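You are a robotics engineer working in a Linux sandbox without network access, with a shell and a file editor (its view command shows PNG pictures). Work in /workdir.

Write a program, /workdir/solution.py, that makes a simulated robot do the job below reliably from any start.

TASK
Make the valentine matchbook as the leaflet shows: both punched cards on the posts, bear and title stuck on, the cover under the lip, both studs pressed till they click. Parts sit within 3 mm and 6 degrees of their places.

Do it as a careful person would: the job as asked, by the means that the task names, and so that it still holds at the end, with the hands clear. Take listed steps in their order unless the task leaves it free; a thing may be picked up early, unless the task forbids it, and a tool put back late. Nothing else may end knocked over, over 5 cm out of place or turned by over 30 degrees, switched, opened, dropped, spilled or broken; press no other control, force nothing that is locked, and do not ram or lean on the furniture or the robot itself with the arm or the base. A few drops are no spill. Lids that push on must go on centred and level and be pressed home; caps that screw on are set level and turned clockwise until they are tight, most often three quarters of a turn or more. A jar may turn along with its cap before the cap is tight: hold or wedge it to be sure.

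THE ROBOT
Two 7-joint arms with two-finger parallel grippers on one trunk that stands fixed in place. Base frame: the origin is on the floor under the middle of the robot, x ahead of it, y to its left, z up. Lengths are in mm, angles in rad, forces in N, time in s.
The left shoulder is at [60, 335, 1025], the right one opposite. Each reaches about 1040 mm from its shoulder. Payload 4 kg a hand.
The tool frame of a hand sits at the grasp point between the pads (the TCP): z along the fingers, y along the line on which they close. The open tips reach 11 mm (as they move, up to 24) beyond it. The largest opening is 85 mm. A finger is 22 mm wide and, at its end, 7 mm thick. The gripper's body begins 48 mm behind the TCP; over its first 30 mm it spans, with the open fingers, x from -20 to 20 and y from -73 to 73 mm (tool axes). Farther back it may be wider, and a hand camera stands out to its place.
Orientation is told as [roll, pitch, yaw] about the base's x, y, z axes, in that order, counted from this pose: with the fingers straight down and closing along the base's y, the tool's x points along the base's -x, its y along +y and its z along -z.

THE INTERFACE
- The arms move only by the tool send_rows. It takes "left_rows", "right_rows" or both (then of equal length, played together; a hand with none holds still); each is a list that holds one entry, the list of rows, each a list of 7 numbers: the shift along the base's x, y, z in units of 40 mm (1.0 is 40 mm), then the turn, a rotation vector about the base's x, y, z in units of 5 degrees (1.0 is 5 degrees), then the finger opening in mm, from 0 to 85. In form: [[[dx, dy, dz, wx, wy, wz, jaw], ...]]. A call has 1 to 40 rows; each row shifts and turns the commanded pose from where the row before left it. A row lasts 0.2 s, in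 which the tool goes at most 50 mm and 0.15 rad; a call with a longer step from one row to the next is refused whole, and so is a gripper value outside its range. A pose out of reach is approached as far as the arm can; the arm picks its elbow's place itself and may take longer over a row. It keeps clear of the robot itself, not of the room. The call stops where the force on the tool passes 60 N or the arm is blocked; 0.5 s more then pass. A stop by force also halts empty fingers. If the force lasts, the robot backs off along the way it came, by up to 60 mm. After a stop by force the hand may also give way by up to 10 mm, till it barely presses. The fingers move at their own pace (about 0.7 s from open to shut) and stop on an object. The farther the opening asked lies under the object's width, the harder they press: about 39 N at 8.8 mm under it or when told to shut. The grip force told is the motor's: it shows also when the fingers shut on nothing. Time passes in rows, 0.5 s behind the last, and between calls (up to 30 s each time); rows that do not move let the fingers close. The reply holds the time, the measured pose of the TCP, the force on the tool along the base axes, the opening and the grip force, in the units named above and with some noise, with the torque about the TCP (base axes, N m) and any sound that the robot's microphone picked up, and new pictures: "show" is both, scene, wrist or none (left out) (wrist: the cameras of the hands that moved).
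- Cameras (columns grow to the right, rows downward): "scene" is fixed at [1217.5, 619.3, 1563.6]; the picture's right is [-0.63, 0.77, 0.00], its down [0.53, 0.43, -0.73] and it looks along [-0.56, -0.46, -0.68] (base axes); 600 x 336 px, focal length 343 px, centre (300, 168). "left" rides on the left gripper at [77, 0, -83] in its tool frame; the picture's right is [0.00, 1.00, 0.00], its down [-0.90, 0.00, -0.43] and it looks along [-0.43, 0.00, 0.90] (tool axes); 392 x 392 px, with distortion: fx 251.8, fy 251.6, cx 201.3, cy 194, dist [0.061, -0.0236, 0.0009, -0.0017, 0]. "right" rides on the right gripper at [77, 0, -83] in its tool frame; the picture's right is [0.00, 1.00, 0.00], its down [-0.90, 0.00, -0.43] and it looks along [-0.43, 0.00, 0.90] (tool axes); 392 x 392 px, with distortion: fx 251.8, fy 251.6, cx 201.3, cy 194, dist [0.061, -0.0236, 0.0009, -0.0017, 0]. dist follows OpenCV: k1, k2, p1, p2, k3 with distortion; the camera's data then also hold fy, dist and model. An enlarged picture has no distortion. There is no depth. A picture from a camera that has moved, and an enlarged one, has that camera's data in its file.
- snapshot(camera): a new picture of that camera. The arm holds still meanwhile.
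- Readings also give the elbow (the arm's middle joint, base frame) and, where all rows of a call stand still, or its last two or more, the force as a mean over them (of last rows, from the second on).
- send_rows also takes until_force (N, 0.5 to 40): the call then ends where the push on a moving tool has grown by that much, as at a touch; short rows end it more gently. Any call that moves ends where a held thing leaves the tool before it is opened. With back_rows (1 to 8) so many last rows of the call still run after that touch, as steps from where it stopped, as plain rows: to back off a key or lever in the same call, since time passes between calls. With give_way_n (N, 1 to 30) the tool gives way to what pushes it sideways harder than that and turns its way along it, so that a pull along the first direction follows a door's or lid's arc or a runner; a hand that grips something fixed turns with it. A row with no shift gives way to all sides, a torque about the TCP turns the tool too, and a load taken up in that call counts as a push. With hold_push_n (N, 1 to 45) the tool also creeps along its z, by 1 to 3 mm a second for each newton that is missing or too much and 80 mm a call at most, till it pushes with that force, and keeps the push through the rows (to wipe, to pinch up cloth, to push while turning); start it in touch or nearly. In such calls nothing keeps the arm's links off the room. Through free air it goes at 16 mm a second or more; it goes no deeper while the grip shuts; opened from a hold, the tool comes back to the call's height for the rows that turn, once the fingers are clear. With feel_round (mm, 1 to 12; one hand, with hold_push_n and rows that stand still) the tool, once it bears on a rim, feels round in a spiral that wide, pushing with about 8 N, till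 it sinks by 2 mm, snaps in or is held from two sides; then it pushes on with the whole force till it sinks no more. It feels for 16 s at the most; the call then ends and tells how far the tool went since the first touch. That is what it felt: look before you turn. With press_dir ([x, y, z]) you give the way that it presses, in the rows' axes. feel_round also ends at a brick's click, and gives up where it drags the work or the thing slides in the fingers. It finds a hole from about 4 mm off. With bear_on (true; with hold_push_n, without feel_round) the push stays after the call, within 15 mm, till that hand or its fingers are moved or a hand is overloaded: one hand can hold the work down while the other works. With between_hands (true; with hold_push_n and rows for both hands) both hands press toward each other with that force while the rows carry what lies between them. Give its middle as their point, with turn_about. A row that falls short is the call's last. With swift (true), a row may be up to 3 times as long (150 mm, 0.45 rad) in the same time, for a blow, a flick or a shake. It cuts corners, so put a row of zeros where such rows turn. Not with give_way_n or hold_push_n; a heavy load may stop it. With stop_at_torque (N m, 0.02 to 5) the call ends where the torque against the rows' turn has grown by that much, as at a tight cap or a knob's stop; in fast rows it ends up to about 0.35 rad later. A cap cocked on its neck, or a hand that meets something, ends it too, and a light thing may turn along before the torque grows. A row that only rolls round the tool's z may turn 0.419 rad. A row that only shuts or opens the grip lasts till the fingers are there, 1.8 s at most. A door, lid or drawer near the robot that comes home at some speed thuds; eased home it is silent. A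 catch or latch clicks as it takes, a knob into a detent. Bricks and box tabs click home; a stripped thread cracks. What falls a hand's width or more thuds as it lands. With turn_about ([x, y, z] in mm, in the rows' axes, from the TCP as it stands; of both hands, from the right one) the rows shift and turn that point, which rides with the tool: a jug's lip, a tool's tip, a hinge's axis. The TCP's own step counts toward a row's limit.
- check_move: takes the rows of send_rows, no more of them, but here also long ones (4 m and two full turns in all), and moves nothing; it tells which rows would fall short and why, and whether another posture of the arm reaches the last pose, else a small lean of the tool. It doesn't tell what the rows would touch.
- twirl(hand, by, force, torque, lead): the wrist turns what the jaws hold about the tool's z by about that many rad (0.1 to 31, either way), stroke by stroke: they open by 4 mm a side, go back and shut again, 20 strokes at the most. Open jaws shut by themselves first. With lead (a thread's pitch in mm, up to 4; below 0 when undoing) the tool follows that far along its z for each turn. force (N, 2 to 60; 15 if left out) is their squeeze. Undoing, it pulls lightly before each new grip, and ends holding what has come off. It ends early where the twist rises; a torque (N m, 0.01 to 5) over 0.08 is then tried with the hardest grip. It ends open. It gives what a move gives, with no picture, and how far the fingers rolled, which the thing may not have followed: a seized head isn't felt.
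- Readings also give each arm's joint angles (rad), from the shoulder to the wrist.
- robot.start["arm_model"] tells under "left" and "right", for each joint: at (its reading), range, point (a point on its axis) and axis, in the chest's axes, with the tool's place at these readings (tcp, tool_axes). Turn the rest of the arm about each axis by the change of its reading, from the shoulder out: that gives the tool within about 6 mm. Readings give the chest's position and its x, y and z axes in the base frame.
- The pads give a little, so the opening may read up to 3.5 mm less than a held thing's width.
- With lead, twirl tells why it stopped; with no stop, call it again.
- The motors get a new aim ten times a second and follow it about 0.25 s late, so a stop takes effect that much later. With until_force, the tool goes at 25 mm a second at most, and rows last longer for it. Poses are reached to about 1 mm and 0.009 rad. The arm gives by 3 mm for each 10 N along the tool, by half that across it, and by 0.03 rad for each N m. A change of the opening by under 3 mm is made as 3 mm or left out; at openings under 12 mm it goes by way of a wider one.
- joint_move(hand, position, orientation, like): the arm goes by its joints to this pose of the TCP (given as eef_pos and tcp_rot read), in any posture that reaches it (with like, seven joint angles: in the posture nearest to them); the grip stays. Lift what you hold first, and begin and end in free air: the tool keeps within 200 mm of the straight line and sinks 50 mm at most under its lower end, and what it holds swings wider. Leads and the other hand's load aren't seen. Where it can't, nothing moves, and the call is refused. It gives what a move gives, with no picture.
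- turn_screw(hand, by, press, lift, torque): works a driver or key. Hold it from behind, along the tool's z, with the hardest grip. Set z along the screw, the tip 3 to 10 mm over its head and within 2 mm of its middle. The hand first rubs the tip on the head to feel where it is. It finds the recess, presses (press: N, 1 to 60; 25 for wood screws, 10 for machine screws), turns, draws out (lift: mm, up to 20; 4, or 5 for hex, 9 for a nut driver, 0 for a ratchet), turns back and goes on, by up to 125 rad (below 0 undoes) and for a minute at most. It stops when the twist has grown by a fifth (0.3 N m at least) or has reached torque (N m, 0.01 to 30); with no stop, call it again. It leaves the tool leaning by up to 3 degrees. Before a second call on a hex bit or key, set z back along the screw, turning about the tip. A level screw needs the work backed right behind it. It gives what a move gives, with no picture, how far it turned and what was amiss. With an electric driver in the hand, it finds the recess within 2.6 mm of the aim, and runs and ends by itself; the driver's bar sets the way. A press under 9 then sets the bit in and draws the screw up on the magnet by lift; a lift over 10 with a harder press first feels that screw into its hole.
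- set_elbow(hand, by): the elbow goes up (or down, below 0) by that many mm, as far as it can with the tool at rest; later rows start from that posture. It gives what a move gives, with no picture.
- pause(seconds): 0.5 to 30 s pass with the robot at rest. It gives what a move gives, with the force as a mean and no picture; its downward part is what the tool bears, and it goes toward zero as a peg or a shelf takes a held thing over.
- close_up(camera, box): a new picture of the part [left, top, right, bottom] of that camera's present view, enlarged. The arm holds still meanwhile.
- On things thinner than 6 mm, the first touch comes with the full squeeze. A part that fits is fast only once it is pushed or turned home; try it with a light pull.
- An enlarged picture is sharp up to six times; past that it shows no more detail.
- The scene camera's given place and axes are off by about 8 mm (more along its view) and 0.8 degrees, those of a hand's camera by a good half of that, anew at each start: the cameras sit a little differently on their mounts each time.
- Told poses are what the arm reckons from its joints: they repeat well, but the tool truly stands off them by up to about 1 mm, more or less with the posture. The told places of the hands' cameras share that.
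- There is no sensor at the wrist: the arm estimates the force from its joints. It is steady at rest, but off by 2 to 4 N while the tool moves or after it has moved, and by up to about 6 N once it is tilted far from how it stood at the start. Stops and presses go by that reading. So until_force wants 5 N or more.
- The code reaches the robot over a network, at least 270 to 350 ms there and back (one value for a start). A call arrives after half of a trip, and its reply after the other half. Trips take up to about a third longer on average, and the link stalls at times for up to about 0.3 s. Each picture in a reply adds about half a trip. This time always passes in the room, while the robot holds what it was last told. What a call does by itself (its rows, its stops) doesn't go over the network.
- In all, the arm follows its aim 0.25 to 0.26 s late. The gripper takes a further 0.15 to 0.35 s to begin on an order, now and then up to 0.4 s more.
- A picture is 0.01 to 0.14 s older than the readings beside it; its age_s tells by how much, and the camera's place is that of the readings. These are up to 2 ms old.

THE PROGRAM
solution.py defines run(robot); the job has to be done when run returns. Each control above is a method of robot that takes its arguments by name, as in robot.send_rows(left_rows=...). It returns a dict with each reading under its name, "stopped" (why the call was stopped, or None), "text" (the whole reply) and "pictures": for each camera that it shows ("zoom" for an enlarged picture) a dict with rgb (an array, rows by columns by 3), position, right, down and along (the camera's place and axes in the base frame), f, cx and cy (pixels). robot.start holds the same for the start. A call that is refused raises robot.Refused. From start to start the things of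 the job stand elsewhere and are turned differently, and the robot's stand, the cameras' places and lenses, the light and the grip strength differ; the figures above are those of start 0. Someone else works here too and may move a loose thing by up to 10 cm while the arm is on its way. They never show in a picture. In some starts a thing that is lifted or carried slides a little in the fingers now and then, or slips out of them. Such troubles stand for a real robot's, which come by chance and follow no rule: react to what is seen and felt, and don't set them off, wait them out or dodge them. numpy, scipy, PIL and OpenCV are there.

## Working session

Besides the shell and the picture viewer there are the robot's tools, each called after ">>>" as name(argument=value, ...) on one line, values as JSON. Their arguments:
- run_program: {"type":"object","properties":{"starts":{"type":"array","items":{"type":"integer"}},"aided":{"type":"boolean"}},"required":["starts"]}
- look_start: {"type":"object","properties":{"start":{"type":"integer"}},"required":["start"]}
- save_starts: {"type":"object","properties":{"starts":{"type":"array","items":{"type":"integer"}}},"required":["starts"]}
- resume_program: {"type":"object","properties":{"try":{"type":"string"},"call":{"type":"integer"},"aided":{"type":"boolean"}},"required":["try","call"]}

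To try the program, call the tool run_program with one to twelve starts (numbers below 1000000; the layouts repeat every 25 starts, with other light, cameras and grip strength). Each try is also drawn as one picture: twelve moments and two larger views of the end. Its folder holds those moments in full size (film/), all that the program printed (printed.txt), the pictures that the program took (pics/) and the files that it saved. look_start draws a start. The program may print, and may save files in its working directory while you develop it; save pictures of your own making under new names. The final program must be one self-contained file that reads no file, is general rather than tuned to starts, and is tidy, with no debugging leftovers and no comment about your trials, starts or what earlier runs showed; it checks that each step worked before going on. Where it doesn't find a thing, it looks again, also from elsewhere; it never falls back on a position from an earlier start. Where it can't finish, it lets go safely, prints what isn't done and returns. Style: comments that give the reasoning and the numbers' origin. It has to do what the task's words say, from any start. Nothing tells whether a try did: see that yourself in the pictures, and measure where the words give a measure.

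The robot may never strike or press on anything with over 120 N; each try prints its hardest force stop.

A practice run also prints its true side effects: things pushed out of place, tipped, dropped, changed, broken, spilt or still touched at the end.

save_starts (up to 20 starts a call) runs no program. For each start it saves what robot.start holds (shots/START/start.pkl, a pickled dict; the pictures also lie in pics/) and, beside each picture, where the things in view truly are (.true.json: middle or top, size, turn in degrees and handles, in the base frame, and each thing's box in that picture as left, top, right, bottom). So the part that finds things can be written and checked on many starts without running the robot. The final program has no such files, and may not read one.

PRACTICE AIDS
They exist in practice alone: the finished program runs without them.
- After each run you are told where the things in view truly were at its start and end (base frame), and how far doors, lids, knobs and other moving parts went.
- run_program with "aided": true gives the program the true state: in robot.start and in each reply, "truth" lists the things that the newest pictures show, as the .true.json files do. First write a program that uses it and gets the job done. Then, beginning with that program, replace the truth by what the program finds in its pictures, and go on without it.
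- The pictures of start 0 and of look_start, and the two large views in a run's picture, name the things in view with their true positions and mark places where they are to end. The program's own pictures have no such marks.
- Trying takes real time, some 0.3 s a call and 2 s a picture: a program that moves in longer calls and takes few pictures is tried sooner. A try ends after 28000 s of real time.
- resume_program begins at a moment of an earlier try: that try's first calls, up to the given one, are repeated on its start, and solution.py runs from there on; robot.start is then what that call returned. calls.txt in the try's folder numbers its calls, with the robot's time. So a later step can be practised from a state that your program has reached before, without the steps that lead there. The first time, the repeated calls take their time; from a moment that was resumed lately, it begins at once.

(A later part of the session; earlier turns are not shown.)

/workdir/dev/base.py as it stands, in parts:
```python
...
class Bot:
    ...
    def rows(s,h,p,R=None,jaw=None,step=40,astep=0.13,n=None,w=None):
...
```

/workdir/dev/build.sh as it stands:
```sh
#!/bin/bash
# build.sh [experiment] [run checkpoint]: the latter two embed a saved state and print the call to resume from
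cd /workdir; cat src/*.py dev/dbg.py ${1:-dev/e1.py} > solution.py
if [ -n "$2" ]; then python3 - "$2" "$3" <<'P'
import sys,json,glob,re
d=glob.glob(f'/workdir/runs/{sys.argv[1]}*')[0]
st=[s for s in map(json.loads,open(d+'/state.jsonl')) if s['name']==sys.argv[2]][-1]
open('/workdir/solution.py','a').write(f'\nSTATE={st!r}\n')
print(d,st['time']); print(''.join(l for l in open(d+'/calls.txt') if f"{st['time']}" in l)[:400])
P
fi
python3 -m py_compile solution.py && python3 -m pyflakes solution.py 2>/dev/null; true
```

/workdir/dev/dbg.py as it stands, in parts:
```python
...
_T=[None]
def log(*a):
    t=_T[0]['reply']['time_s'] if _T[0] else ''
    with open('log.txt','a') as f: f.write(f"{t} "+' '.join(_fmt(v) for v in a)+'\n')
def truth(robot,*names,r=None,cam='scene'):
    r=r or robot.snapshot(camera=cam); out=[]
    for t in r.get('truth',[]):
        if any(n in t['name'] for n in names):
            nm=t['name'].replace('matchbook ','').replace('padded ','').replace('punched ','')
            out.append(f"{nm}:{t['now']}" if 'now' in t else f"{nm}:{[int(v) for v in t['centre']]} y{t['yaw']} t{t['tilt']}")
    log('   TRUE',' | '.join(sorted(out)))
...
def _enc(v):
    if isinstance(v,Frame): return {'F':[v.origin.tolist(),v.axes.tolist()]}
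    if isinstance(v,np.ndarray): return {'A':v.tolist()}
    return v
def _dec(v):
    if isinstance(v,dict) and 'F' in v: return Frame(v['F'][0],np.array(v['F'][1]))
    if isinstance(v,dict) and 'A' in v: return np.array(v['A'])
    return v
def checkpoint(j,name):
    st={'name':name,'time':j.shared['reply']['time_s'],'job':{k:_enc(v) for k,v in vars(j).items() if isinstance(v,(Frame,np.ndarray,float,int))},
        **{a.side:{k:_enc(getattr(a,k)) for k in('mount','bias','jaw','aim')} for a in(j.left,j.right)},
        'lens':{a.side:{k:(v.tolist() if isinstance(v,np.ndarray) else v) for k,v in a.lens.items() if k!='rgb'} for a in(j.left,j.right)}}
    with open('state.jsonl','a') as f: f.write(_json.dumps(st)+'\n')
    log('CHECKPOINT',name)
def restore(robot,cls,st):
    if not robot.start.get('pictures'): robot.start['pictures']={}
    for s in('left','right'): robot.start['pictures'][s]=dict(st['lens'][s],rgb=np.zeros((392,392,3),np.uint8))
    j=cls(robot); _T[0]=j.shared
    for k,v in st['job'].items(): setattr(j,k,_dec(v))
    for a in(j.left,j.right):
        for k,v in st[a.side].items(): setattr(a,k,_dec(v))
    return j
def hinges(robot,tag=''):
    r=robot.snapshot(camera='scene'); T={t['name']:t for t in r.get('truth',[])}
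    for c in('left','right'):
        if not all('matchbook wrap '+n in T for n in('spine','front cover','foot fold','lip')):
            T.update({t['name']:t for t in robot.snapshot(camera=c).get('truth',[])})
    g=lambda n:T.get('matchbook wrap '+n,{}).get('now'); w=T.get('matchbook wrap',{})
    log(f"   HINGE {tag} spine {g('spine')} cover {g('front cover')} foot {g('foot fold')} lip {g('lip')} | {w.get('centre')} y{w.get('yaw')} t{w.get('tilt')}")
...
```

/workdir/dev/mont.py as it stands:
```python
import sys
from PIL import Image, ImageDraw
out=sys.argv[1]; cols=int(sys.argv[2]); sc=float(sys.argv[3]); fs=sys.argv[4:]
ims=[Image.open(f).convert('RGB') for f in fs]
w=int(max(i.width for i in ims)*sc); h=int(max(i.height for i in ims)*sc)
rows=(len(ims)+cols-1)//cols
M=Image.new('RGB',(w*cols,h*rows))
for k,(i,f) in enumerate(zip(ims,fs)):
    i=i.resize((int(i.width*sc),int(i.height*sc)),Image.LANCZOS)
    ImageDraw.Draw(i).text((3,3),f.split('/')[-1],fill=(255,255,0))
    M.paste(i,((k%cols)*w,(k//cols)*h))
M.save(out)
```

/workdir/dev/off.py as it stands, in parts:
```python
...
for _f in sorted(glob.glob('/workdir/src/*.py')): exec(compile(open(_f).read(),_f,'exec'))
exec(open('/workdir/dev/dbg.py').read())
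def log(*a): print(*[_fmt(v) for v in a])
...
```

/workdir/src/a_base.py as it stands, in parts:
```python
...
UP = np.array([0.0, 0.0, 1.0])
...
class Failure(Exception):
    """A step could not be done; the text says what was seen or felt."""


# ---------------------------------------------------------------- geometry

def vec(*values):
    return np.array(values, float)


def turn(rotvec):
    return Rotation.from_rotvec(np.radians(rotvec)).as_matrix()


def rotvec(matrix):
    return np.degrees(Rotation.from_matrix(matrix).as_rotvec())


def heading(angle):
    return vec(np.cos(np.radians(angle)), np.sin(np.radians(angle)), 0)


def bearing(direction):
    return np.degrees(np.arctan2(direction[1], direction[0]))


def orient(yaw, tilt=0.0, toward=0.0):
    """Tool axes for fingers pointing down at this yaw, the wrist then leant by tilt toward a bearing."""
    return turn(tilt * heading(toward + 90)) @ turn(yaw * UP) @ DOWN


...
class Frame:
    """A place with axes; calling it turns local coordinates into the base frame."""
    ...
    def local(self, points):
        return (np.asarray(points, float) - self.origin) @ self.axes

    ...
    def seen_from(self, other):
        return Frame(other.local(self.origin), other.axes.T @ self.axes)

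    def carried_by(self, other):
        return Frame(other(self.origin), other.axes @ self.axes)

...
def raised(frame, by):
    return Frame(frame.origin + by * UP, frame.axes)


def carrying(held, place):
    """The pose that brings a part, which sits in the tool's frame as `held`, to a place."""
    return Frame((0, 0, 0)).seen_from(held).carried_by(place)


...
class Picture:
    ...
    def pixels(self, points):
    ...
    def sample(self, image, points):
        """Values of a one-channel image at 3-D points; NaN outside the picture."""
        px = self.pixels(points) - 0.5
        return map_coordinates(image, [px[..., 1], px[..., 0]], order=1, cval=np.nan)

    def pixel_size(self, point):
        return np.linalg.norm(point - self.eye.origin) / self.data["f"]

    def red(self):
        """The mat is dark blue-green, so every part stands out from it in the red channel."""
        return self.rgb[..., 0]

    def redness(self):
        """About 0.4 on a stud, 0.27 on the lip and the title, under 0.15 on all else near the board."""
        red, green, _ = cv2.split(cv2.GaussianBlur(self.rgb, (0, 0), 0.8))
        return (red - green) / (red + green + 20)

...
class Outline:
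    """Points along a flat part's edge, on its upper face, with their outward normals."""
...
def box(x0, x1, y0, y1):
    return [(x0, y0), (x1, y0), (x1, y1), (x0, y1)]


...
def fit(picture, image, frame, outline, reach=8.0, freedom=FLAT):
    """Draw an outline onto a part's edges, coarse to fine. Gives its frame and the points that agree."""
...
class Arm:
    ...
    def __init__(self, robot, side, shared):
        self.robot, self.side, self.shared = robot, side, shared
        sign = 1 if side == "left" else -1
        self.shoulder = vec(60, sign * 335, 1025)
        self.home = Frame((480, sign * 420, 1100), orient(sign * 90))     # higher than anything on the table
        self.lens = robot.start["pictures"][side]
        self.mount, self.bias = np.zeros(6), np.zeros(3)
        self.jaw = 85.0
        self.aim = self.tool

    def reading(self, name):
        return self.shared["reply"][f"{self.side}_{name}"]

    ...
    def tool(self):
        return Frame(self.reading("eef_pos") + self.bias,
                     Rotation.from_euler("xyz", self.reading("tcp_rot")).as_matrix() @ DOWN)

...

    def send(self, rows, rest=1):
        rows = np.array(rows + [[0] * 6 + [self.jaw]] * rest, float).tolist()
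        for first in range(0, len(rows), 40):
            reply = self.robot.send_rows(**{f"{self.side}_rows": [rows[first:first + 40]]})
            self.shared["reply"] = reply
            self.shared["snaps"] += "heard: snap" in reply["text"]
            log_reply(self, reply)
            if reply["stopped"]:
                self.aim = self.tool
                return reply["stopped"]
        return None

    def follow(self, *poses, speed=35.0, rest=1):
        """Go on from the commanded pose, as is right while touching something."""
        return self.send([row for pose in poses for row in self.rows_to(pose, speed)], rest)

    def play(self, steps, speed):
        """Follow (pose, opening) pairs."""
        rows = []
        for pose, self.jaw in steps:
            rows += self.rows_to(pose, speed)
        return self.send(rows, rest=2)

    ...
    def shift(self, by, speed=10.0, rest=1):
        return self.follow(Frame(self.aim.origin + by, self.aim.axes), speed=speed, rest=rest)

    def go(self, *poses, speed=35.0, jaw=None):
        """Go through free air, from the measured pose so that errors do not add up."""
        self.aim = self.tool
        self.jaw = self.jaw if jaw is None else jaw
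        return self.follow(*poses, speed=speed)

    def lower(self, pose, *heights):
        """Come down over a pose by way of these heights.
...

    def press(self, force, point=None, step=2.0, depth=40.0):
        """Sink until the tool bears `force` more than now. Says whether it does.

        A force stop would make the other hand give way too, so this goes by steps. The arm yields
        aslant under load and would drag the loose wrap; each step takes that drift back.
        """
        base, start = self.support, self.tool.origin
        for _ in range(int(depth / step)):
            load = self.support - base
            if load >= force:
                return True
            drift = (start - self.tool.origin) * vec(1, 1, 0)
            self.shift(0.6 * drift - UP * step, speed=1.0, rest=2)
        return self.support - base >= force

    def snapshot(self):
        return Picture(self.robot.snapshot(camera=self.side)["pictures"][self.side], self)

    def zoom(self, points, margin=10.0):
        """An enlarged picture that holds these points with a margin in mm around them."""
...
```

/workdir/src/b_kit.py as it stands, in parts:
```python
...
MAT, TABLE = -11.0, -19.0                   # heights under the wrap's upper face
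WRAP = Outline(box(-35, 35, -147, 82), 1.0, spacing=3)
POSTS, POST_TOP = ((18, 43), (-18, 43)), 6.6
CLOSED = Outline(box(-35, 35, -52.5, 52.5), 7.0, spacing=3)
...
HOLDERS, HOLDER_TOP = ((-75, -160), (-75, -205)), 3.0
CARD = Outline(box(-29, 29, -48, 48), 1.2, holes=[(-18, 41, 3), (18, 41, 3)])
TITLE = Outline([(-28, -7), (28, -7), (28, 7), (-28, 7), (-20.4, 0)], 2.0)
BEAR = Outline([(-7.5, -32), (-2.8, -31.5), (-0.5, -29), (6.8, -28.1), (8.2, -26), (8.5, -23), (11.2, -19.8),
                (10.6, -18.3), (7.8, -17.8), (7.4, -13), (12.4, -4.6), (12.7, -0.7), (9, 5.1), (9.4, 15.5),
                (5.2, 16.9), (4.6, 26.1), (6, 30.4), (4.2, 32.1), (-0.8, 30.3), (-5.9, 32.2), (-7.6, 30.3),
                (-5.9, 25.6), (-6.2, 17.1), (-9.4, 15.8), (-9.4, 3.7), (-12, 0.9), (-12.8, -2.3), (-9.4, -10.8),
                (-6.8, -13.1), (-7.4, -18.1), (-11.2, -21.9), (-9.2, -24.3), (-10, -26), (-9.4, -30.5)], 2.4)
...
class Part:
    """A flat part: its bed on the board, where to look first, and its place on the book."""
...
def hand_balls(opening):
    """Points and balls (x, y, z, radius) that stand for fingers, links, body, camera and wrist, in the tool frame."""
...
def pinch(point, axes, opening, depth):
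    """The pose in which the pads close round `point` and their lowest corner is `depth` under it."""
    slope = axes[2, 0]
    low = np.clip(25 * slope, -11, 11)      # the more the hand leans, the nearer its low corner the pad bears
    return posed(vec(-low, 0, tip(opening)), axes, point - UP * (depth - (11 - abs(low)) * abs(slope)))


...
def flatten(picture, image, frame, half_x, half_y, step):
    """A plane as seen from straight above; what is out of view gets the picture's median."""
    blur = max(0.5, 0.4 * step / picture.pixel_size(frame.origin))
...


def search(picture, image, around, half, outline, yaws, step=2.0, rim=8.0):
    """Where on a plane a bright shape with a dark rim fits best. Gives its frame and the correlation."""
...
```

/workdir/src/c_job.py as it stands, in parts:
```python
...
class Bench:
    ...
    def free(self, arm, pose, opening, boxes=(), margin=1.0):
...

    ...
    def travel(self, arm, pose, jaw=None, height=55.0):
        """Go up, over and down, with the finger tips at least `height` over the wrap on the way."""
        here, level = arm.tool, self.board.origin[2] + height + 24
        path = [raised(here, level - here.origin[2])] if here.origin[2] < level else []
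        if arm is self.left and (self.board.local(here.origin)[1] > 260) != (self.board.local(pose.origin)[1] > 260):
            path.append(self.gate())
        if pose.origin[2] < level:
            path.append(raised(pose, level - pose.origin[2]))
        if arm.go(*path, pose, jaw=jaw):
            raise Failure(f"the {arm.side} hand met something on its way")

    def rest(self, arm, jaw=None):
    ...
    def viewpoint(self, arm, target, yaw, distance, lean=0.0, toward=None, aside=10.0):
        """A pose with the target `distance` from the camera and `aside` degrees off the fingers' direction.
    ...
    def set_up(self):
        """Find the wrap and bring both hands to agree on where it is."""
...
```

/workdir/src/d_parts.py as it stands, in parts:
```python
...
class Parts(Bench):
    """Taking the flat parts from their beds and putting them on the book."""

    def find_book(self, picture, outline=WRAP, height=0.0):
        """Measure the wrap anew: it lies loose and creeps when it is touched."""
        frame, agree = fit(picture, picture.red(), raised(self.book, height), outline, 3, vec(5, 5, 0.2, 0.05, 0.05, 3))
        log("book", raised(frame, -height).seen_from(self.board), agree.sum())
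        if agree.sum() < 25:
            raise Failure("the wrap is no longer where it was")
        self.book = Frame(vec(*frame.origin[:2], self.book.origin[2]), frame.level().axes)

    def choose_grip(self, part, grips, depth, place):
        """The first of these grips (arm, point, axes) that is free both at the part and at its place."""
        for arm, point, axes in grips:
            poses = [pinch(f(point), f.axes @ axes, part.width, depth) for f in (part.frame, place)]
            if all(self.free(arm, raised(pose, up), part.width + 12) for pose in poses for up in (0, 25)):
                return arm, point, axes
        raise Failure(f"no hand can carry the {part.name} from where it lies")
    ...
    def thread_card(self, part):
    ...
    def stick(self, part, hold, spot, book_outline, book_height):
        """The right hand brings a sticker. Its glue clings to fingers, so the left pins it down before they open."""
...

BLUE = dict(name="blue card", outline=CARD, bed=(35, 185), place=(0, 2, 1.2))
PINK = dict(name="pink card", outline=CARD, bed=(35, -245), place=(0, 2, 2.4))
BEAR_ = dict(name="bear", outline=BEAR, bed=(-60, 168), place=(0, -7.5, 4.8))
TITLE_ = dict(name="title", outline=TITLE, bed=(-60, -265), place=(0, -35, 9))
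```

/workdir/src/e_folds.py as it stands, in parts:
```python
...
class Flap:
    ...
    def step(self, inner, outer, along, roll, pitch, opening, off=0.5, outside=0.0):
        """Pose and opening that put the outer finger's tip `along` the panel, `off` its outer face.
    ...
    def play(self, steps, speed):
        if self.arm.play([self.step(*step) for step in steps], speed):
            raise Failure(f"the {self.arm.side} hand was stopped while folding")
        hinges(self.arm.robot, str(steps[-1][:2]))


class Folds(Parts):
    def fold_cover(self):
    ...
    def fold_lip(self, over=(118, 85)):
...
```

```bash
cd /workdir; python3 - <<'P'
s=open('/workdir/src/a_base.py').read()
s=s.replace('''    """A step could not be done; the text says what was seen or felt."""
''','''    """A step could not be done; the text says what was seen or felt."""


class Slip(Failure):
    """What the fingers held has left them."""
''')
s=s.replace('''                self.aim = self.tool
                return reply["stopped"]
        return None
''','''                self.aim = self.tool
                kind = Slip if "left the tool" in reply["stopped"] else Failure
                raise kind(f"the {self.side} hand was stopped: {reply['stopped']}")
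''')
s=s.replace("return self.send([row for pose","self.send([row for pose").replace("        return self.send(rows, rest=2)","        self.send(rows, rest=2)")
s=s.replace("return self.follow(Frame(self.aim.origin + by","self.follow(Frame(self.aim.origin + by").replace("        return self.follow(*poses, speed=speed)","        self.follow(*poses, speed=speed)")
s=s.replace('''    def send(self, rows, rest=1):''','''    def send(self, rows, rest=1, **options):''').replace('''[rows[first:first + 40]]})''','''[rows[first:first + 40]]}, **options)''')
s=s.replace('''    def press(self, force, point=None, step=2.0, depth=40.0):
        """Sink until the tool bears `force` more than now. Says whether it does.
''','''    def press(self, force, step=2.0, depth=40.0):
        """Sink until the tool bears `force` more than now, or something clicks. Says whether it got that far.
''')
s=s.replace('''        base, start = self.support, self.tool.origin
        for _ in range(int(depth / step)):
            load = self.support - base
            if load >= force:
                return True
            drift = (start - self.tool.origin) * vec(1, 1, 0)
            self.shift(0.6 * drift - UP * step, speed=1.0, rest=2)
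        return self.support - base >= force
''','''        base, start, snaps = self.support, self.tool.origin, self.shared["snaps"]
        for _ in range(int(depth / step)):
            drift = (start - self.tool.origin) * vec(1, 1, 0)
            self.shift(0.6 * drift - UP * step, speed=1.0, rest=2)
            if self.support - base >= force or self.shared["snaps"] > snaps:
                return True
        return False

    def ease(self):
        """Take the load off without dragging what the tool bears on."""
        self.follow(self.tool, speed=3, rest=2)
''')
open('/workdir/src/a_base.py','w').write(s)
s=open('/workdir/src/c_job.py').read()
s=s.replace('''        if arm.go(*path, pose, jaw=jaw):
            raise Failure(f"the {arm.side} hand met something on its way")
''','''        arm.go(*path, pose, jaw=jaw)
''')
open('/workdir/src/c_job.py','w').write(s)
s=open('/workdir/src/e_folds.py').read()
s=s.replace('''        if self.arm.play([self.step(*step) for step in steps], speed):
            raise Failure(f"the {self.arm.side} hand was stopped while folding")
''','''        try:
            self.arm.play([self.step(*step) for step in steps], speed)
        except Slip:                        # the flap stays between the fingers, so folding can go on
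            self.arm.play([self.step(*steps[-1])], speed)
''')
open('/workdir/src/e_folds.py','w').write(s)
P
cat > src/f_studs.py <<'P'


# ---------------------------------------------------------------- studs

# A stud's frame lies in the middle of its head, z pointing away from the pin. Rims: radius and height.
HEAD = np.array([radius * heading(a) + z * UP for radius, z in ((7, -5), (7, 2), (5.4, 5)) for a in range(0, 360, 15)])
PIN = 11.0                                  # from the head's middle to the pin's point
ROUND = np.array([heading(a)[:2] for a in range(0, 360, 15)]).T
HOLDER = Outline(box(-7, 7, -7, 7), 14.0, holes=[(0, 0, 1.75)], spacing=1)
SOCKET = Outline([1.3 * heading(a)[:2] for a in range(0, 360, 20)], 0.0)
LIP_TOP = 7.8
OVERHEAD = 36                               # at this lean the camera looks straight down on a stud in the fingers


def red_blobs(redness, pixel):
    """Patches of a stud's size, as (row, column) pairs. The higher levels part it from the lip or the title."""
    for level in (0.15, 0.23, 0.31):
        count, labels, stats, _ = cv2.connectedComponentsWithStats((redness > level).astype(np.uint8))
        for k in range(1, count):
            if stats[k, 4] * pixel ** 2 > 60 and stats[k, 2:4].max() * pixel < 24:
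                yield np.argwhere(labels == k)


def silhouette(picture, point, reach):
    """How far the head within reach of a point extends in 24 directions, in pixels."""
    pixel = picture.pixel_size(point)
    for blob in red_blobs(picture.redness(), pixel):
        blob = blob[:, ::-1] + 0.5
        if np.linalg.norm(blob.mean(0) - picture.pixels(point)) * pixel < reach:
            return (blob @ ROUND).max(0) + 0.3
    raise Failure("no stud is to be seen where one should be")


def fit_stud(views, guess, freedom):
    """Fit the head to (picture, silhouette) pairs. Gives its frame and the mean misfit in mm."""
    def moved(c):
        return Frame(guess.origin + c[:3], turn(c[3:]) @ guess.axes)

    def errors(c):
        return np.concatenate([((p.pixels(moved(c)(HEAD)) @ ROUND).max(0) - extent) * p.pixel_size(guess.origin)
                               for p, extent in views])

    change = np.zeros(6)
    for weigh in (lambda r: r / 3, tamed):
        change = least_squares(lambda c: np.r_[weigh(errors(c) / 0.3), c / freedom], change, method="lm").x
    return moved(change), np.abs(errors(change)).mean()


def brassiness(picture, stud):
    """0.2 or more where the stud's pin shows, about 0 on the table."""
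    green, blue = (picture.sample(picture.rgb[..., k], stud(np.outer(np.linspace(6, 10, 9), -UP))) for k in (1, 2))
    return np.median(np.nan_to_num((green - blue) / (green + blue + 20)))


class Studs(Folds):
    """The studs lie about, standing or toppled. They are first stood in the holders, out of the hands' way."""

    def __init__(self, robot):
        super().__init__(robot)
        self.parked = {}                    # holder's place -> frame of the stud in it
        self.strays = []                    # points at which other studs were seen

    def obstacles(self, but):
        """What stands on the board, as boxes; a stud at `but` is left out."""
        boxes = [(-37, 37, -147, 100, 8, 0)] + [(x - 7, x + 7, y - 7, y + 7, HOLDER_TOP, 0) for x, y in HOLDERS]
        boxes += [(x - w, x + w, y - h, y + h, 4, 0) for (x, y), (w, h) in ((p.bed, p.half) for p in self.parts)]
        for point in self.strays + [stud.origin for stud in self.parked.values()]:
            x, y, z = self.board.local(point)
            if np.linalg.norm(point - but) > 13:
                boxes.append((x - 8, x + 8, y - 8, y + 8, z + 9, 0))
        return boxes

    def survey(self):
        """Look over the board and the table round it for red things of a stud's size."""
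        self.strays = []
        for y in (-190, 70):
            picture = self.overview(y)
            plane = self.board.moved((-15, y, -5))
            for blob in red_blobs(flatten(picture, picture.redness(), plane, 150, 230, 1.0), 1.0):
                point = plane(*blob.mean(0) - (150, 230), 0)
                known = self.strays + [stud.origin for stud in self.parked.values()]
                if all(np.linalg.norm((point - other)[:2]) > 13 for other in known):
                    self.strays.append(point)
        log("strays", *[self.board.local(p) for p in self.strays])

    def overview(self, y):
        self.travel(self.right, self.viewpoint(self.right, self.board(0, y, 0), -20, 360, 10, 180, aside=25), jaw=85)
        return self.right.snapshot()

    def inspect(self, point):
        """How a stud lies, from a view from above and one from the side."""
        arm, views = self.right, []
        toward = bearing(arm.shoulder - point)
        for yaw in (toward, toward + 90):
            self.travel(arm, self.viewpoint(arm, point, yaw, 160, 30, toward, aside=25), jaw=85)
            picture = arm.zoom(point, 30)
            views.append((picture, silhouette(picture, point, 20)))
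        rated = []
        for tilt, rest in [((0, 0, 0), PIN), ((180, 0, 0), 5)] + [(90 * heading(a), 7) for a in range(0, 360, 60)]:
            stud, error = fit_stud(views, Frame(point, turn(tilt)), vec(20, 20, 20, 0.01, 0.01, 30))
            # The outline hardly tells up from down. The pin does, and is hidden only under a standing stud.
            pin = 0.08 if rest == PIN else np.clip(max(brassiness(p, stud) for p, _ in views), 0, 0.2)
            rated.append((error - pin, error, rest, stud))
        log("rated", np.array([r[0] for r in rated]))
        _, error, rest, stud = min(rated, key=lambda entry: entry[0])
        if error > 0.6:
            raise Failure("the red thing is not a stud")
        # Two views give the height to 2 mm only; the surface that it rests on gives it better.
        ground = self.board.local(stud.origin)[2] - rest
        off = min((level - ground for level in (TABLE, MAT, 0, HOLDER_TOP - 6)), key=abs)
        stud = fit_stud(views[:1], raised(stud, off if abs(off) < 4 else 0), vec(5, 5, 0.01, 0.01, 0.01, 5))[0]
        log("stud", self.board.local(stud.origin), stud.axes[:, 2], "error", error, "ground", ground)
        return stud

    def stud_grip(self, stud, axes):
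        """A standing stud is held above its head's underside, any other with the tips 1.5 mm off the ground."""
        upness = stud.axes[2, 2]
        return pinch(stud.origin, axes, 14, 2.5 if upness > 0.7 else 3.5 if upness < -0.7 else 5.5)

    def fits(self, arm, pose, stud):
        return all(self.free(arm, raised(pose, up), opening, self.obstacles(stud.origin), 0.5)
                   for up, opening in ((0, 14), (0, 24), (25, 24)))

    def plan_stud(self, stud, holder):
        """A grip and the place that it can bring the stud to: the holder, or else the mat, lying head to the robot.

        The hand leans too far to turn a stud by more than a quarter turn, so one on its head takes two moves.
        """
        upness, around = stud.axes[2, 2], [self.board.yaw + a for a in (-90, 180, -135, 135, -45, 90, 45, 0)]
        head = bearing(stud.axes[:, 2])
        if upness > 0.7:
            grips = [(yaw, OVERHEAD, 0) for yaw in around]
        elif upness < -0.7:
            grips = [(yaw, 60, 90) for yaw in around]
        else:
            grips = [(head, 60, 90)] + [(head + flip, lean, 0) for lean in (0, 20, -20, 40, -35, 60) for flip in (0, 180)]
        for (yaw, lean, dip), arm in itertools.product(grips, (self.right, self.left)):
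            grip = self.stud_grip(stud, orient(yaw, lean, yaw))
            if not self.fits(arm, grip, stud):
                continue
            held = stud.seen_from(grip)
            for new_yaw in around:
                axes = orient(new_yaw, lean - dip, new_yaw) @ held.axes
                if axes[2, 2] > 0.7:
                    places = [holder(0, 0, PIN - 3)]
                else:
                    facing = heading(bearing(self.right.shoulder - holder.origin)) @ axes[:, 2] > 0.9
                    places = [self.board(-72, y, MAT + 7) for y in (-70, -10, 50) if facing]
                for point in places:
                    place = Frame(point, axes)
                    low = self.board.local(carrying(held, place)(hand_balls(24)[:, :3]))[:, 2].min()
                    place = raised(place, max(0, MAT + 1.5 - low))
                    if self.fits(arm, carrying(held, place), stud):
                        log("plan", arm.side, yaw, lean, dip, new_yaw, self.board.local(place.origin))
                        return arm, grip.axes, place
        raise Failure("no hand can take the stud as it lies")

    def see_stud(self, picture, guess, freedom, reach=8.0):
        stud, error = fit_stud([(picture, silhouette(picture, guess.origin, reach))], guess, freedom)
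        log("see stud", stud.origin - guess.origin, rotvec(stud.axes @ guess.axes.T), error)
        return stud

    def pick_stud(self, arm, stud, axes):
        """Gives the stud's frame in the tool's."""
        self.travel(arm, raised(self.stud_grip(stud, axes), 22), jaw=24, height=30)
        stud = self.see_stud(arm.zoom(stud.origin, 22), stud, vec(5, 5, 0.01, 0.01, 0.01, 5))
        arm.lower(self.stud_grip(stud, axes), 8, 3, 0)
        held = stud.seen_from(arm.tool)
        width = arm.grip(0)
        log("stud gripped", width, arm.tool.origin - self.stud_grip(stud, axes).origin)
        if not 11 < width < 15.5:
            raise Slip("the fingers did not get the stud")
        arm.shift(20 * UP, speed=6)
        return held

    def peer(self, arm, held, place, hole):
        """Hold the stud short of a hole so that one picture shows both. Gives it and the stud's frame in the tool's."""
        back = -22 * heading(bearing(carrying(held, place).axes[:, 0]))
        pose = carrying(held, Frame(hole + back + (PIN + 5) * UP, place.axes))
        self.travel(arm, raised(pose, 8), height=30)
        arm.lower(pose, 4, 0)
        stud = held.carried_by(arm.tool)
        picture = arm.zoom([hole, stud.origin], 13)
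        return picture, self.see_stud(picture, stud, vec(2, 2, 0.3, 0.01, 0.01, 0.01)).seen_from(arm.tool)

    def park(self, arm, held, place, holder):
        picture, held = self.peer(arm, held, place, holder.origin)
        holder, agree = fit(picture, picture.red(), holder, HOLDER, 3.5, vec(4, 4, 0.2, 0.01, 0.01, 3))
        log("holder", holder.seen_from(self.board), agree.mean())
        arm.lower(carrying(held, Frame(holder(0, 0, PIN), place.axes)), 4, 2.5, 1.5)
        arm.press(5, step=2.5, depth=5)
        log("in holder", holder.local(held.carried_by(arm.tool).origin), arm.reading("ft_force"))
        if holder.local(held.carried_by(arm.tool).origin)[2] > PIN - 1.5:
            arm.send([], rest=3, hold_push_n=5, feel_round=4, press_dir=[0, 0, -1])
            log("felt round", holder.local(held.carried_by(arm.tool).origin), arm.reading("ft_force"))
        arm.ease()
        arm.grip(24)
        arm.shift(22 * UP, speed=6)
        stud = Frame(holder(0, 0, 5))
        return self.see_stud(arm.zoom(stud.origin, 22), stud, vec(3, 3, 0.3, 0.01, 0.01, 0.01), reach=3.5)

    def stand_up(self, point):
        """Bring the stud near this point into a free holder."""
        spot = next(spot for spot in HOLDERS if spot not in self.parked)
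        holder = self.board.moved((*spot, HOLDER_TOP))
        for _ in range(3):
            stud = self.inspect(point)
            self.strays = [other for other in self.strays if np.linalg.norm(other - stud.origin) > 13]
            arm, axes, place = self.plan_stud(stud, holder)
            if arm is self.left:
                self.rest(self.right)
            held = self.pick_stud(arm, stud, axes)
            if place.axes[2, 2] > 0.7:
                self.parked[spot] = self.park(arm, held, place, holder)
            else:
                self.travel(arm, raised(carrying(held, place), 15), height=30)
                arm.lower(carrying(held, place), 5, 0)
                arm.grip(20)
                arm.send([], rest=5)        # let it come to rest between the fingers
                arm.shift(22 * UP, speed=6)
            if arm is self.left:
                self.rest(arm)
            if spot in self.parked:
                return
            point = place.origin
        raise Failure("the stud does not stay as it is put")

    def gather_studs(self, count):
        self.survey()
        for point in list(self.strays):
            if len(self.parked) < count:
                self.stand_up(point)

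    def fasten(self, x):
        """Press a stud from a holder into the post at x."""
        arm, axes = self.right, self.book.axes @ orient(-90, OVERHEAD, -90)
        held = self.pick_stud(arm, self.parked.pop(max(self.parked)), axes)
        place = Frame(self.book(x, 43, POST_TOP), axes @ held.axes)
        for _ in range(4):
            picture, held = self.peer(arm, held, place, self.book(x, 43, LIP_TOP))
            socket, score = search(picture, -picture.red(), self.book.moved((x, 43, POST_TOP)), (5, 5), SOCKET, [0], 0.1, 0.7)
            log("socket", self.book.local(socket.origin), score)
            snaps = self.shared["snaps"]
            arm.lower(carrying(held, Frame(socket(0, 0, PIN), place.axes)), 5, 3.5, 2.5)
            log("over socket", socket.local(held.carried_by(arm.tool).origin))
            arm.press(5, depth=16)
            log("entered", socket.local(held.carried_by(arm.tool).origin), arm.reading("ft_force"))
            if socket.local(held.carried_by(arm.tool).origin)[2] < PIN - 0.5:
                arm.press(22)
                log("pressed", socket.local(held.carried_by(arm.tool).origin), arm.reading("ft_force"))
            arm.ease()
            if self.shared["snaps"] > snaps:
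                arm.grip(24)
                arm.shift(22 * UP, speed=6)
                return
            arm.shift(10 * UP, speed=3)
        raise Failure("the stud does not click into its post")
P
python3 - <<'P'
s=open('/workdir/src/d_parts.py').read()
s=s.replace('''    """Taking the flat parts from their beds and putting them on the book."""
''','''    """Taking the flat parts from their beds and putting them on the book."""

    def __init__(self, robot):
        super().__init__(robot)
        self.parts = [Part("blue card", CARD, bed=(35, 185), place=(0, 2, 1.2)),
                      Part("pink card", CARD, bed=(35, -245), place=(0, 2, 2.4)),
                      Part("bear", BEAR, bed=(-60, 168), place=(0, -7.5, 4.8)),
                      Part("title", TITLE, bed=(-60, -265), place=(0, -35, 9))]
''')
s=s[:s.index('\n\nBLUE = dict')]
open('/workdir/src/d_parts.py','w').write(s)
s=open('/workdir/dev/dbg.py').read()
s=s.replace("        **{a.side","        'parked':[[list(k),_enc(v)] for k,v in getattr(j,'parked',{}).items()],\n        **{a.side")
s=s.replace("    return j\n","    j.parked={tuple(k):_dec(v) for k,v in st.get('parked',[])}\n    return j\n")
open('/workdir/dev/dbg.py','w').write(s)
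P
cat > dev/e1.py <<'P'
def run(robot):
    j=Studs(robot); _T[0]=j.shared; blue,pink,bear,title=j.parts
    j.set_up(); checkpoint(j,'setup')
    j.gather_studs(2); truth(robot,'press stud',cam='right'); j.rest(j.right); checkpoint(j,'parked')
    arm=j.thread_card(blue)
    if arm is j.left: j.rest(arm)
    arm=j.thread_card(pink)
    checkpoint(j,'pink')
    j.stick(bear,-8,17,WRAP,0); truth(robot,'punched','bear',cam='right')
    checkpoint(j,'bear')
    j.fold_cover(); checkpoint(j,'cover')
    j.fold_lip(); j.right.ease(); j.right.shift(15*UP,speed=4); checkpoint(j,'lip')
    j.fasten(18); hinges(robot,'stud 1'); j.left.ease(); j.left.shift(20*UP,speed=4); j.left.shift(j.book.axes@vec(-20,40,20)); checkpoint(j,'stud1')
    j.fasten(-18); hinges(robot,'stud 2'); checkpoint(j,'stud2')
    j.stick(title,0,3,CLOSED,7); truth(robot,'title','press stud',cam='right')
    j.rest(j.left); j.rest(j.right)
P
dev/build.sh
```

```text
(no output)
```

>>> run_program(starts=[17,8,1], aided=true)

```text
start 17: the program crashed; ended at 233 s after 108 calls; force stops 0; side effects: none; picture: runs/033_start17/film.png
truly, at the start (base frame, mm): blue punched card middle [675.0, 155.0, 771.0], turned 178.0 degrees; pink punched card middle [675.0, -275.0, 771.0], turned -178.0 degrees; padded bear sticker middle [580.0, 138.0, 771.0], turned 180.0 degrees; padded title sticker middle [580.0, -295.0, 771.0], turned 180.0 degrees; red press stud middle [521.0, -173.0, 758.0], turned -173.0 degrees; red press stud middle [585.0, -190.0, 765.0], turned 88.0 degrees; matchbook wrap front cover middle [640.0, -133.0, 768.0], turned to -0.0 degrees (shut 90.0, open 0.0); matchbook wrap spine middle [640.0, -86.0, 768.0], turned to -0.0 degrees (shut 90.0, open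 0.0); grey project board middle [635.0, -60.0, 760.0], turned -90.0 degrees; matchbook wrap middle [640.0, -30.0, 768.0], turned 180.0 degrees; matchbook leaflet middle [610.0, 484.0, 883.0], turned -90.0 degrees; matchbook wrap foot fold middle [640.0, 26.0, 768.0], turned to 0.0 degrees (shut 90.0, open 0.0); matchbook wrap lip middle [640.0, 41.0, 768.0], turned to 0.0 degrees (shut 90.0, open 0.0); floral card scrap middle [836.0, -204.0, 756.0], turned -92.0 degrees
truly, at the end (base frame, mm): blue punched card middle [675.0, 155.0, 771.0], turned 178.0 degrees; pink punched card middle [675.0, -275.0, 771.0], turned -178.0 degrees; padded bear sticker middle [580.0, 138.0, 771.0], turned 180.0 degrees; padded title sticker middle [580.0, -295.0, 771.0], turned 180.0 degrees; red press stud middle [565.0, -190.0, 770.0], turned -76.0 degrees; red press stud middle [566.0, -270.0, 765.0], turned -2.0 degrees; matchbook wrap front cover middle [639.0, -133.0, 769.0], turned to -0.0 degrees (shut 90.0, open 0.0); matchbook wrap spine middle [639.0, -85.0, 769.0], turned to 0.2 degrees (shut 90.0, open 0.0); grey project board middle [635.0, -60.0, 760.0], turned -90.0 degrees; matchbook wrap middle [639.0, -30.0, 768.0], turned -180.0 degrees; matchbook wrap foot fold middle [639.0, 26.0, 769.0], turned to 0.1 degrees (shut 90.0, open 0.0); matchbook wrap lip middle [639.0, 41.0, 769.0], turned to -0.0 degrees (shut 90.0, open 0.0); floral card scrap middle [836.0, -204.0, 756.0], turned -92.0 degrees; matchbook leaflet middle [610.0, 484.0, 883.0], turned -90.0 degrees; word sticker middle [796.0, -455.0, 751.0], turned -90.0 degrees; word sticker middle [815.0, -455.0, 751.0], turned -90.0 degrees
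truly, parts that move: matchbook wrap front cover turns from 90 (shut) to 0 (open) degrees: -0 at the start, -0 to -0 on the way, -0 at the end; matchbook wrap spine turns from 90 (shut) to 0 (open) degrees: -0 at the start, -0 to 0.2 on the way, 0.2 at the end; matchbook wrap foot fold turns from 90 (shut) to 0 (open) degrees: 0 at the start, 0 to 0.1 on the way, 0.1 at the end; matchbook wrap lip turns from 90 (shut) to 0 (open) degrees: 0 at the start, 0 to 0 on the way, -0 at the end
Traceback (most recent call last):
  File "solution.py", line 1163, in run
    j.gather_studs(2); truth(robot,'press stud',cam='right'); j.rest(j.right); checkpoint(j,'parked')
    ~~~~~~~~~~~~~~^^^
  File "solution.py", line 1079, in gather_studs
    self.stand_up(point)
    ~~~~~~~~~~~~~^^^^^^^
  File "solution.py", line 1061, in stand_up
    self.parked[spot] = self.park(arm, held, place, holder)
                        ~~~~~~~~~^^^^^^^^^^^^^^^^^^^^^^^^^^
  File "solution.py", line 1047, in park
    return self.see_stud(arm.zoom(stud.origin, 22), stud, vec(3, 3, 0.3, 0.01, 0.01, 0.01), reach=3.5)
           ~~~~~~~~~~~~~^^^^^^^^^^^^^^^^^^^^^^^^^^^^^^^^^^^^^^^^^^^^^^^^^^^^^^^^^^^^^^^^^^^^^^^^^^^^^^
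  File "solution.py", line 1006, in see_stud
    stud, error = fit_stud([(picture, silhouette(picture, guess.origin, reach))], guess, freedom)
                                      ~~~~~~~~~~^^^^^^^^^^^^^^^^^^^^^^^^^^^^^^
  File "solution.py", line 878, in silhouette
    raise Failure("no stud is to be seen where one should be")
<run_path>.Failure: no stud is to be seen where one should be

start 8: the program crashed; ended at 160 s after 71 calls; force stops 0; side effects: none; picture: runs/033_start8/film.png
truly, at the start (base frame, mm): blue punched card middle [675.0, 205.0, 771.0], turned 178.0 degrees; pink punched card middle [675.0, -225.0, 771.0], turned -178.0 degrees; padded bear sticker middle [580.0, 188.0, 771.0], turned 180.0 degrees; padded title sticker middle [580.0, -245.0, 771.0], turned 180.0 degrees; red press stud middle [750.0, 113.0, 758.0], turned -97.0 degrees; red press stud middle [727.0, -226.0, 766.0], turned -27.0 degrees; matchbook wrap front cover middle [640.0, -83.0, 768.0], turned to -0.0 degrees (shut 90.0, open 0.0); matchbook wrap spine middle [640.0, -36.0, 768.0], turned to -0.0 degrees (shut 90.0, open 0.0); matchbook leaflet middle [643.0, 542.0, 883.0], turned -87.0 degrees; matchbook wrap middle [640.0, 20.0, 768.0], turned 180.0 degrees; grey project board middle [635.0, -10.0, 760.0], turned -90.0 degrees; matchbook wrap lip middle [640.0, 91.0, 768.0], turned to 0.0 degrees (shut 90.0, open 0.0); matchbook wrap foot fold middle [640.0, 76.0, 768.0], turned to 0.0 degrees (shut 90.0, open 0.0)
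truly, at the end (base frame, mm): blue punched card middle [675.0, 205.0, 771.0], turned 178.0 degrees; pink punched card middle [675.0, -225.0, 771.0], turned -178.0 degrees; padded bear sticker middle [580.0, 188.0, 771.0], turned 180.0 degrees; padded title sticker middle [580.0, -245.0, 771.0], turned 180.0 degrees; red press stud middle [750.0, 113.0, 758.0], turned -97.0 degrees; red press stud middle [565.0, -140.0, 770.0], turned -33.0 degrees; matchbook wrap lip middle [640.0, 91.0, 769.0], turned to 0.0 degrees (shut 90.0, open 0.0); matchbook wrap foot fold middle [640.0, 76.0, 769.0], turned to 0.1 degrees (shut 90.0, open 0.0); matchbook wrap middle [640.0, 20.0, 768.0], turned -180.0 degrees; grey project board middle [635.0, -10.0, 760.0], turned -90.0 degrees; matchbook wrap spine middle [640.0, -36.0, 769.0], turned to 0.2 degrees (shut 90.0, open 0.0); matchbook wrap front cover middle [640.0, -84.0, 769.0], turned to -0.0 degrees (shut 90.0, open 0.0); envelope cutout middle [913.0, 185.0, 757.0], turned -90.0 degrees; black jar lid middle [963.0, 108.0, 769.0], turned -89.0 degrees; decorated library card middle [918.0, -78.0, 765.0], turned -68.0 degrees; blank library card middle [955.0, 215.0, 756.0], turned -72.0 degrees
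truly, parts that move: matchbook wrap front cover turns from 90 (shut) to 0 (open) degrees: -0 at the start, -0 to -0 on the way, -0 at the end; matchbook wrap spine turns from 90 (shut) to 0 (open) degrees: -0 at the start, -0 to 0.2 on the way, 0.2 at the end; matchbook wrap lip turns from 90 (shut) to 0 (open) degrees: 0 at the start, 0 to 0 on the way, 0 at the end; matchbook wrap foot fold turns from 90 (shut) to 0 (open) degrees: 0 at the start, 0 to 0.1 on the way, 0.1 at the end
Traceback (most recent call last):
  File "solution.py", line 1163, in run
    j.gather_studs(2); truth(robot,'press stud',cam='right'); j.rest(j.right); checkpoint(j,'parked')
    ~~~~~~~~~~~~~~^^^
  File "solution.py", line 1079, in gather_studs
    self.stand_up(point)
    ~~~~~~~~~~~~~^^^^^^^
  File "solution.py", line 1056, in stand_up
    arm, axes, place = self.plan_stud(stud, holder)
                       ~~~~~~~~~~~~~~^^^^^^^^^^^^^^
  File "solution.py", line 1003, in plan_stud
    raise Failure("no hand can take the stud as it lies")
<run_path>.Failure: no hand can take the stud as it lies

start 1: the program crashed; ended at 191 s after 83 calls; force stops 0; side effects: none; picture: runs/033_start1/film.png
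truly, at the start (base frame, mm): blue punched card middle [675.0, 155.0, 771.0], turned 178.0 degrees; pink punched card middle [675.0, -275.0, 771.0], turned -178.0 degrees; padded bear sticker middle [580.0, 138.0, 771.0], turned 180.0 degrees; padded title sticker middle [580.0, -295.0, 771.0], turned 180.0 degrees; red press stud middle [588.0, 52.0, 766.0], turned -38.0 degrees; red press stud middle [722.0, -56.0, 766.0], turned 81.0 degrees; matchbook leaflet middle [633.0, 479.0, 883.0], turned -95.0 degrees; matchbook wrap front cover middle [640.0, -133.0, 768.0], turned to -0.0 degrees (shut 90.0, open 0.0); matchbook wrap spine middle [640.0, -86.0, 768.0], turned to -0.0 degrees (shut 90.0, open 0.0); cream library card middle [832.0, 415.0, 750.0], turned -93.0 degrees; pink library card middle [835.0, 335.0, 750.0], turned -86.0 degrees; matchbook wrap middle [640.0, -30.0, 768.0], turned 180.0 degrees; grey project board middle [635.0, -60.0, 760.0], turned -90.0 degrees; blue library card middle [835.0, 495.0, 750.0], turned -88.0 degrees; matchbook wrap foot fold middle [640.0, 26.0, 768.0], turned to 0.0 degrees (shut 90.0, open 0.0); matchbook wrap lip middle [640.0, 41.0, 768.0], turned to 0.0 degrees (shut 90.0, open 0.0)
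truly, at the end (base frame, mm): blue punched card middle [675.0, 155.0, 771.0], turned 178.0 degrees; pink punched card middle [675.0, -275.0, 771.0], turned -178.0 degrees; padded bear sticker middle [580.0, 138.0, 771.0], turned 180.0 degrees; padded title sticker middle [580.0, -295.0, 771.0], turned 180.0 degrees; red press stud middle [591.0, -249.0, 766.0], turned 101.0 degrees; red press stud middle [565.0, -190.0, 770.0], turned 74.0 degrees; matchbook wrap front cover middle [640.0, -133.0, 769.0], turned to -0.0 degrees (shut 90.0, open 0.0); matchbook wrap spine middle [640.0, -86.0, 769.0], turned to 0.2 degrees (shut 90.0, open 0.0); grey project board middle [635.0, -60.0, 760.0], turned -90.0 degrees; matchbook wrap middle [640.0, -30.0, 768.0], turned -180.0 degrees; floral card scrap middle [836.0, -204.0, 756.0], turned -92.0 degrees; matchbook wrap foot fold middle [640.0, 26.0, 769.0], turned to 0.1 degrees (shut 90.0, open 0.0); matchbook wrap lip middle [640.0, 41.0, 769.0], turned to 0.0 degrees (shut 90.0, open 0.0); matchbook leaflet middle [633.0, 479.0, 883.0], turned -95.0 degrees; sticker backing middle [825.0, -455.0, 750.0], turned -90.0 degrees; decorated library card middle [918.0, -128.0, 765.0], turned -68.0 degrees
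truly, parts that move: matchbook wrap front cover turns from 90 (shut) to 0 (open) degrees: -0 at the start, -0 to -0 on the way, -0 at the end; matchbook wrap spine turns from 90 (shut) to 0 (open) degrees: -0 at the start, -0 to 0.2 on the way, 0.2 at the end; matchbook wrap foot fold turns from 90 (shut) to 0 (open) degrees: 0 at the start, 0 to 0.1 on the way, 0.1 at the end; matchbook wrap lip turns from 90 (shut) to 0 (open) degrees: 0 at the start, 0 to 0 on the way, 0 at the end
Traceback (most recent call last):
  File "solution.py", line 1163, in run
    j.gather_studs(2); truth(robot,'press stud',cam='right'); j.rest(j.right); checkpoint(j,'parked')
    ~~~~~~~~~~~~~~^^^
  File "solution.py", line 1079, in gather_studs
    self.stand_up(point)
    ~~~~~~~~~~~~~^^^^^^^
  File "solution.py", line 1061, in stand_up
    self.parked[spot] = self.park(arm, held, place, holder)
                        ~~~~~~~~~^^^^^^^^^^^^^^^^^^^^^^^^^^
  File "solution.py", line 1037, in park
    arm.lower(carrying(held, Frame(holder(0, 0, PIN), place.axes)), 4, 2.5, 1.5)
    ~~~~~~~~~^^^^^^^^^^^^^^^^^^^^^^^^^^^^^^^^^^^^^^^^^^^^^^^^^^^^^^^^^^^^^^^^^^^
  File "solution.py", line 343, in lower
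    self.go(raised(pose, heights[0]), speed=10)
    ~~~~~~~^^^^^^^^^^^^^^^^^^^^^^^^^^^^^^^^^^^^
  File "solution.py", line 336, in go
    self.follow(*poses, speed=speed)
    ~~~~~~~~~~~^^^^^^^^^^^^^^^^^^^^^
  File "solution.py", line 312, in follow
    self.send([row for pose in poses for row in self.rows_to(pose, speed)], rest)
    ~~~~~~~~~^^^^^^^^^^^^^^^^^^^^^^^^^^^^^^^^^^^^^^^^^^^^^^^^^^^^^^^^^^^^^^^^^^^^
  File "solution.py", line 308, in send
    raise kind(f"the {self.side} hand was stopped: {reply['stopped']}")
<run_path>.Slip: the right hand was stopped: stopped in row 4 (right hand): the held thing left the tool; the commanded pose is now the measured one
```

```bash
cd /workdir; for s in 17 8 1; do echo == $s; sed -n '/CHECKPOINT setup/,$p' runs/033_start$s/log.txt | cut -c1-190; done
```

```text
== 17
96.4 CHECKPOINT setup
102.6 strays [-119.33, -142.5, -5.0] [-51.78, -160.0, -5.0]
113.1 rated [0.25, 0.32, 0.57, 0.58, 0.59, 0.56, 0.56, 0.55]
113.1 stud [-118.88, -142.98, -8.0] [-0.0, -0.0, 1.0] error 0.33 ground -19.18
113.1 plan right 179.97 36 0 -90.03 [-75.0, -160.0, 11.0]
119.4 see stud [0.3, 0.1, -0.0] [0.0, 0.0, -3.85] 0.20
126.7 stud gripped 13.40 [0.24, 0.41, 0.71]
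135.7 see stud [0.94, -1.24, -0.16] [-0.0, 0.0, -0.0] 0.40
135.7 holder <[-74.93, -160.38, 2.83] y-0.07 t0.0> 0.81
144.1 in holder [-0.33, -0.34, 7.81] [0.7, 0.7, 0.0]
149.7 see stud [-0.25, 1.37, -0.14] [-0.0, 0.0, -0.0] 0.38
159.3 rated [0.46, 0.51, 0.64, 0.14, 0.14, 0.63, 0.45, 0.45]
159.3 stud [-52.94, -160.29, -4.0] [1.0, -0.02, -0.0] error 0.34 ground -11.33
159.3 plan right -1.20 0 0 179.97 [-72.0, -70.0, -4.0]
164.4 see stud [0.62, 0.31, -0.0] [0.0, -0.0, -0.45] 0.31
172.0 stud gripped 13.10 [0.39, -0.35, -0.1]
196.5 rated [0.35, 0.39, 0.55, 0.4, 0.4, 0.52, 0.08, 0.08]
196.5 stud [-69.56, -68.78, -4.0] [-1.0, -0.0, 0.0] error 0.28 ground -11.69
196.5 plan right -179.98 60 90 -90.03 [-75.0, -205.0, 11.0]
202.0 see stud [0.33, 0.14, -0.0] [0.0, -0.0, -0.72] 0.28
209.4 stud gripped 13.10 [-0.03, 0.1, -0.19]
218.7 see stud [-0.07, -2.07, -0.03] [0.0, 0.0, 0.0] 1.45
218.7 holder <[-75.08, -205.04, 2.99] y-2.35 t0.0> 0.28
227.1 in holder [0.16, 0.1, 8.46] [-2.9, -0.1, -0.2]
== 8
100.2 CHECKPOINT setup
106.4 strays [91.73, -247.29, -5.0] [103.8, 93.76, -5.0]
117.3 rated [0.22, 0.27, 0.61, 0.57, 0.6, 0.57, 0.55, 0.58]
117.3 stud [88.04, -245.34, -0.0] [-0.0, 0.0, 1.0] error 0.30 ground -12.00
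117.3 plan right -90.23 36 0 -90.23 [-75.0, -160.0, 11.0]
121.8 see stud [-0.7, 0.24, -0.0] [-0.0, -0.0, 5.7] 0.16
129.2 stud gripped 13.60 [0.12, -0.49, 0.19]
136.6 see stud [0.81, 0.13, 0.01] [-0.0, -0.0, -0.0] 0.42
136.6 holder <[-74.94, -160.3, 2.83] y-0.01 t0.0> 0.81
144.9 in holder [-0.24, -0.69, 8.07] [1.4, 0.3, -0.3]
150.4 see stud [0.22, 0.48, -0.15] [0.0, 0.0, 0.0] 0.35
159.0 rated [0.19, 0.05, 0.55, 0.5, 0.51, 0.5, 0.5, 0.49]
159.0 stud [109.51, 93.72, -14.0] [0.0, 0.0, -1.0] error 0.25 ground -19.00
== 1
107.2 CHECKPOINT setup
113.5 strays [84.85, -24.84, -5.0] [-50.25, 81.32, -5.0]
123.6 rated [0.14, 0.22, 0.55, 0.52, 0.57, 0.56, 0.5, 0.54]
123.6 stud [82.09, -25.81, -0.0] [-0.0, -0.0, 1.0] error 0.22 ground -12.56
123.6 plan right -90.01 36 0 -90.01 [-75.0, -160.0, 11.0]
127.5 see stud [-0.04, 0.39, -0.0] [-0.0, -0.0, 6.19] 0.19
135.2 stud gripped 13.60 [-0.05, 0.34, -0.21]
142.9 see stud [-0.46, -0.09, -0.03] [-0.0, 0.0, 0.0] 0.21
142.9 holder <[-74.84, -160.29, 2.82] y0.02 t0.0> 0.81
151.4 in holder [-0.73, -0.78, 7.95] [-0.8, -0.7, 0.2]
157.1 see stud [-0.5, 1.15, -0.14] [-0.0, -0.0, 0.0] 0.35
165.3 rated [0.12, 0.18, 0.56, 0.52, 0.53, 0.56, 0.51, 0.5]
165.3 stud [-51.72, 81.94, -0.0] [-0.0, -0.0, 1.0] error 0.20 ground -12.49
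165.3 plan right 179.99 36 0 -90.01 [-75.0, -205.0, 11.0]
171.8 see stud [-0.18, 0.32, -0.0] [-0.0, 0.0, -5.82] 0.17
179.5 stud gripped 13.60 [0.18, 0.05, -0.01]
188.8 see stud [-0.05, 1.56, -0.15] [-0.0, -0.0, -0.0] 0.40
188.8 holder <[-75.37, -205.15, 2.81] y-0.02 t0.0> 0.81
190.8    REPLY right stopped in row 4 (right hand): the held thing left the tool; the commanded pose is now the measured one q [-43.0, 75.0, -73.0, 87.0, 38.0, 59.0, 71.0] tool [564.8, -240.
```

```bash
cd /workdir; d=runs/033_start17; e=runs/033_start1; python3 dev/mont.py /tmp/a.png 6 0.8 $(ls $d/pics/*_zoom.png | sed -n '11,13p;16p;19,21p') $(ls $e/pics/*_zoom.png | sed -n '12,13p;16,17p') $(ls runs/033_start8/pics/*_zoom.png | tail -1)
```

```text
(no output)
```

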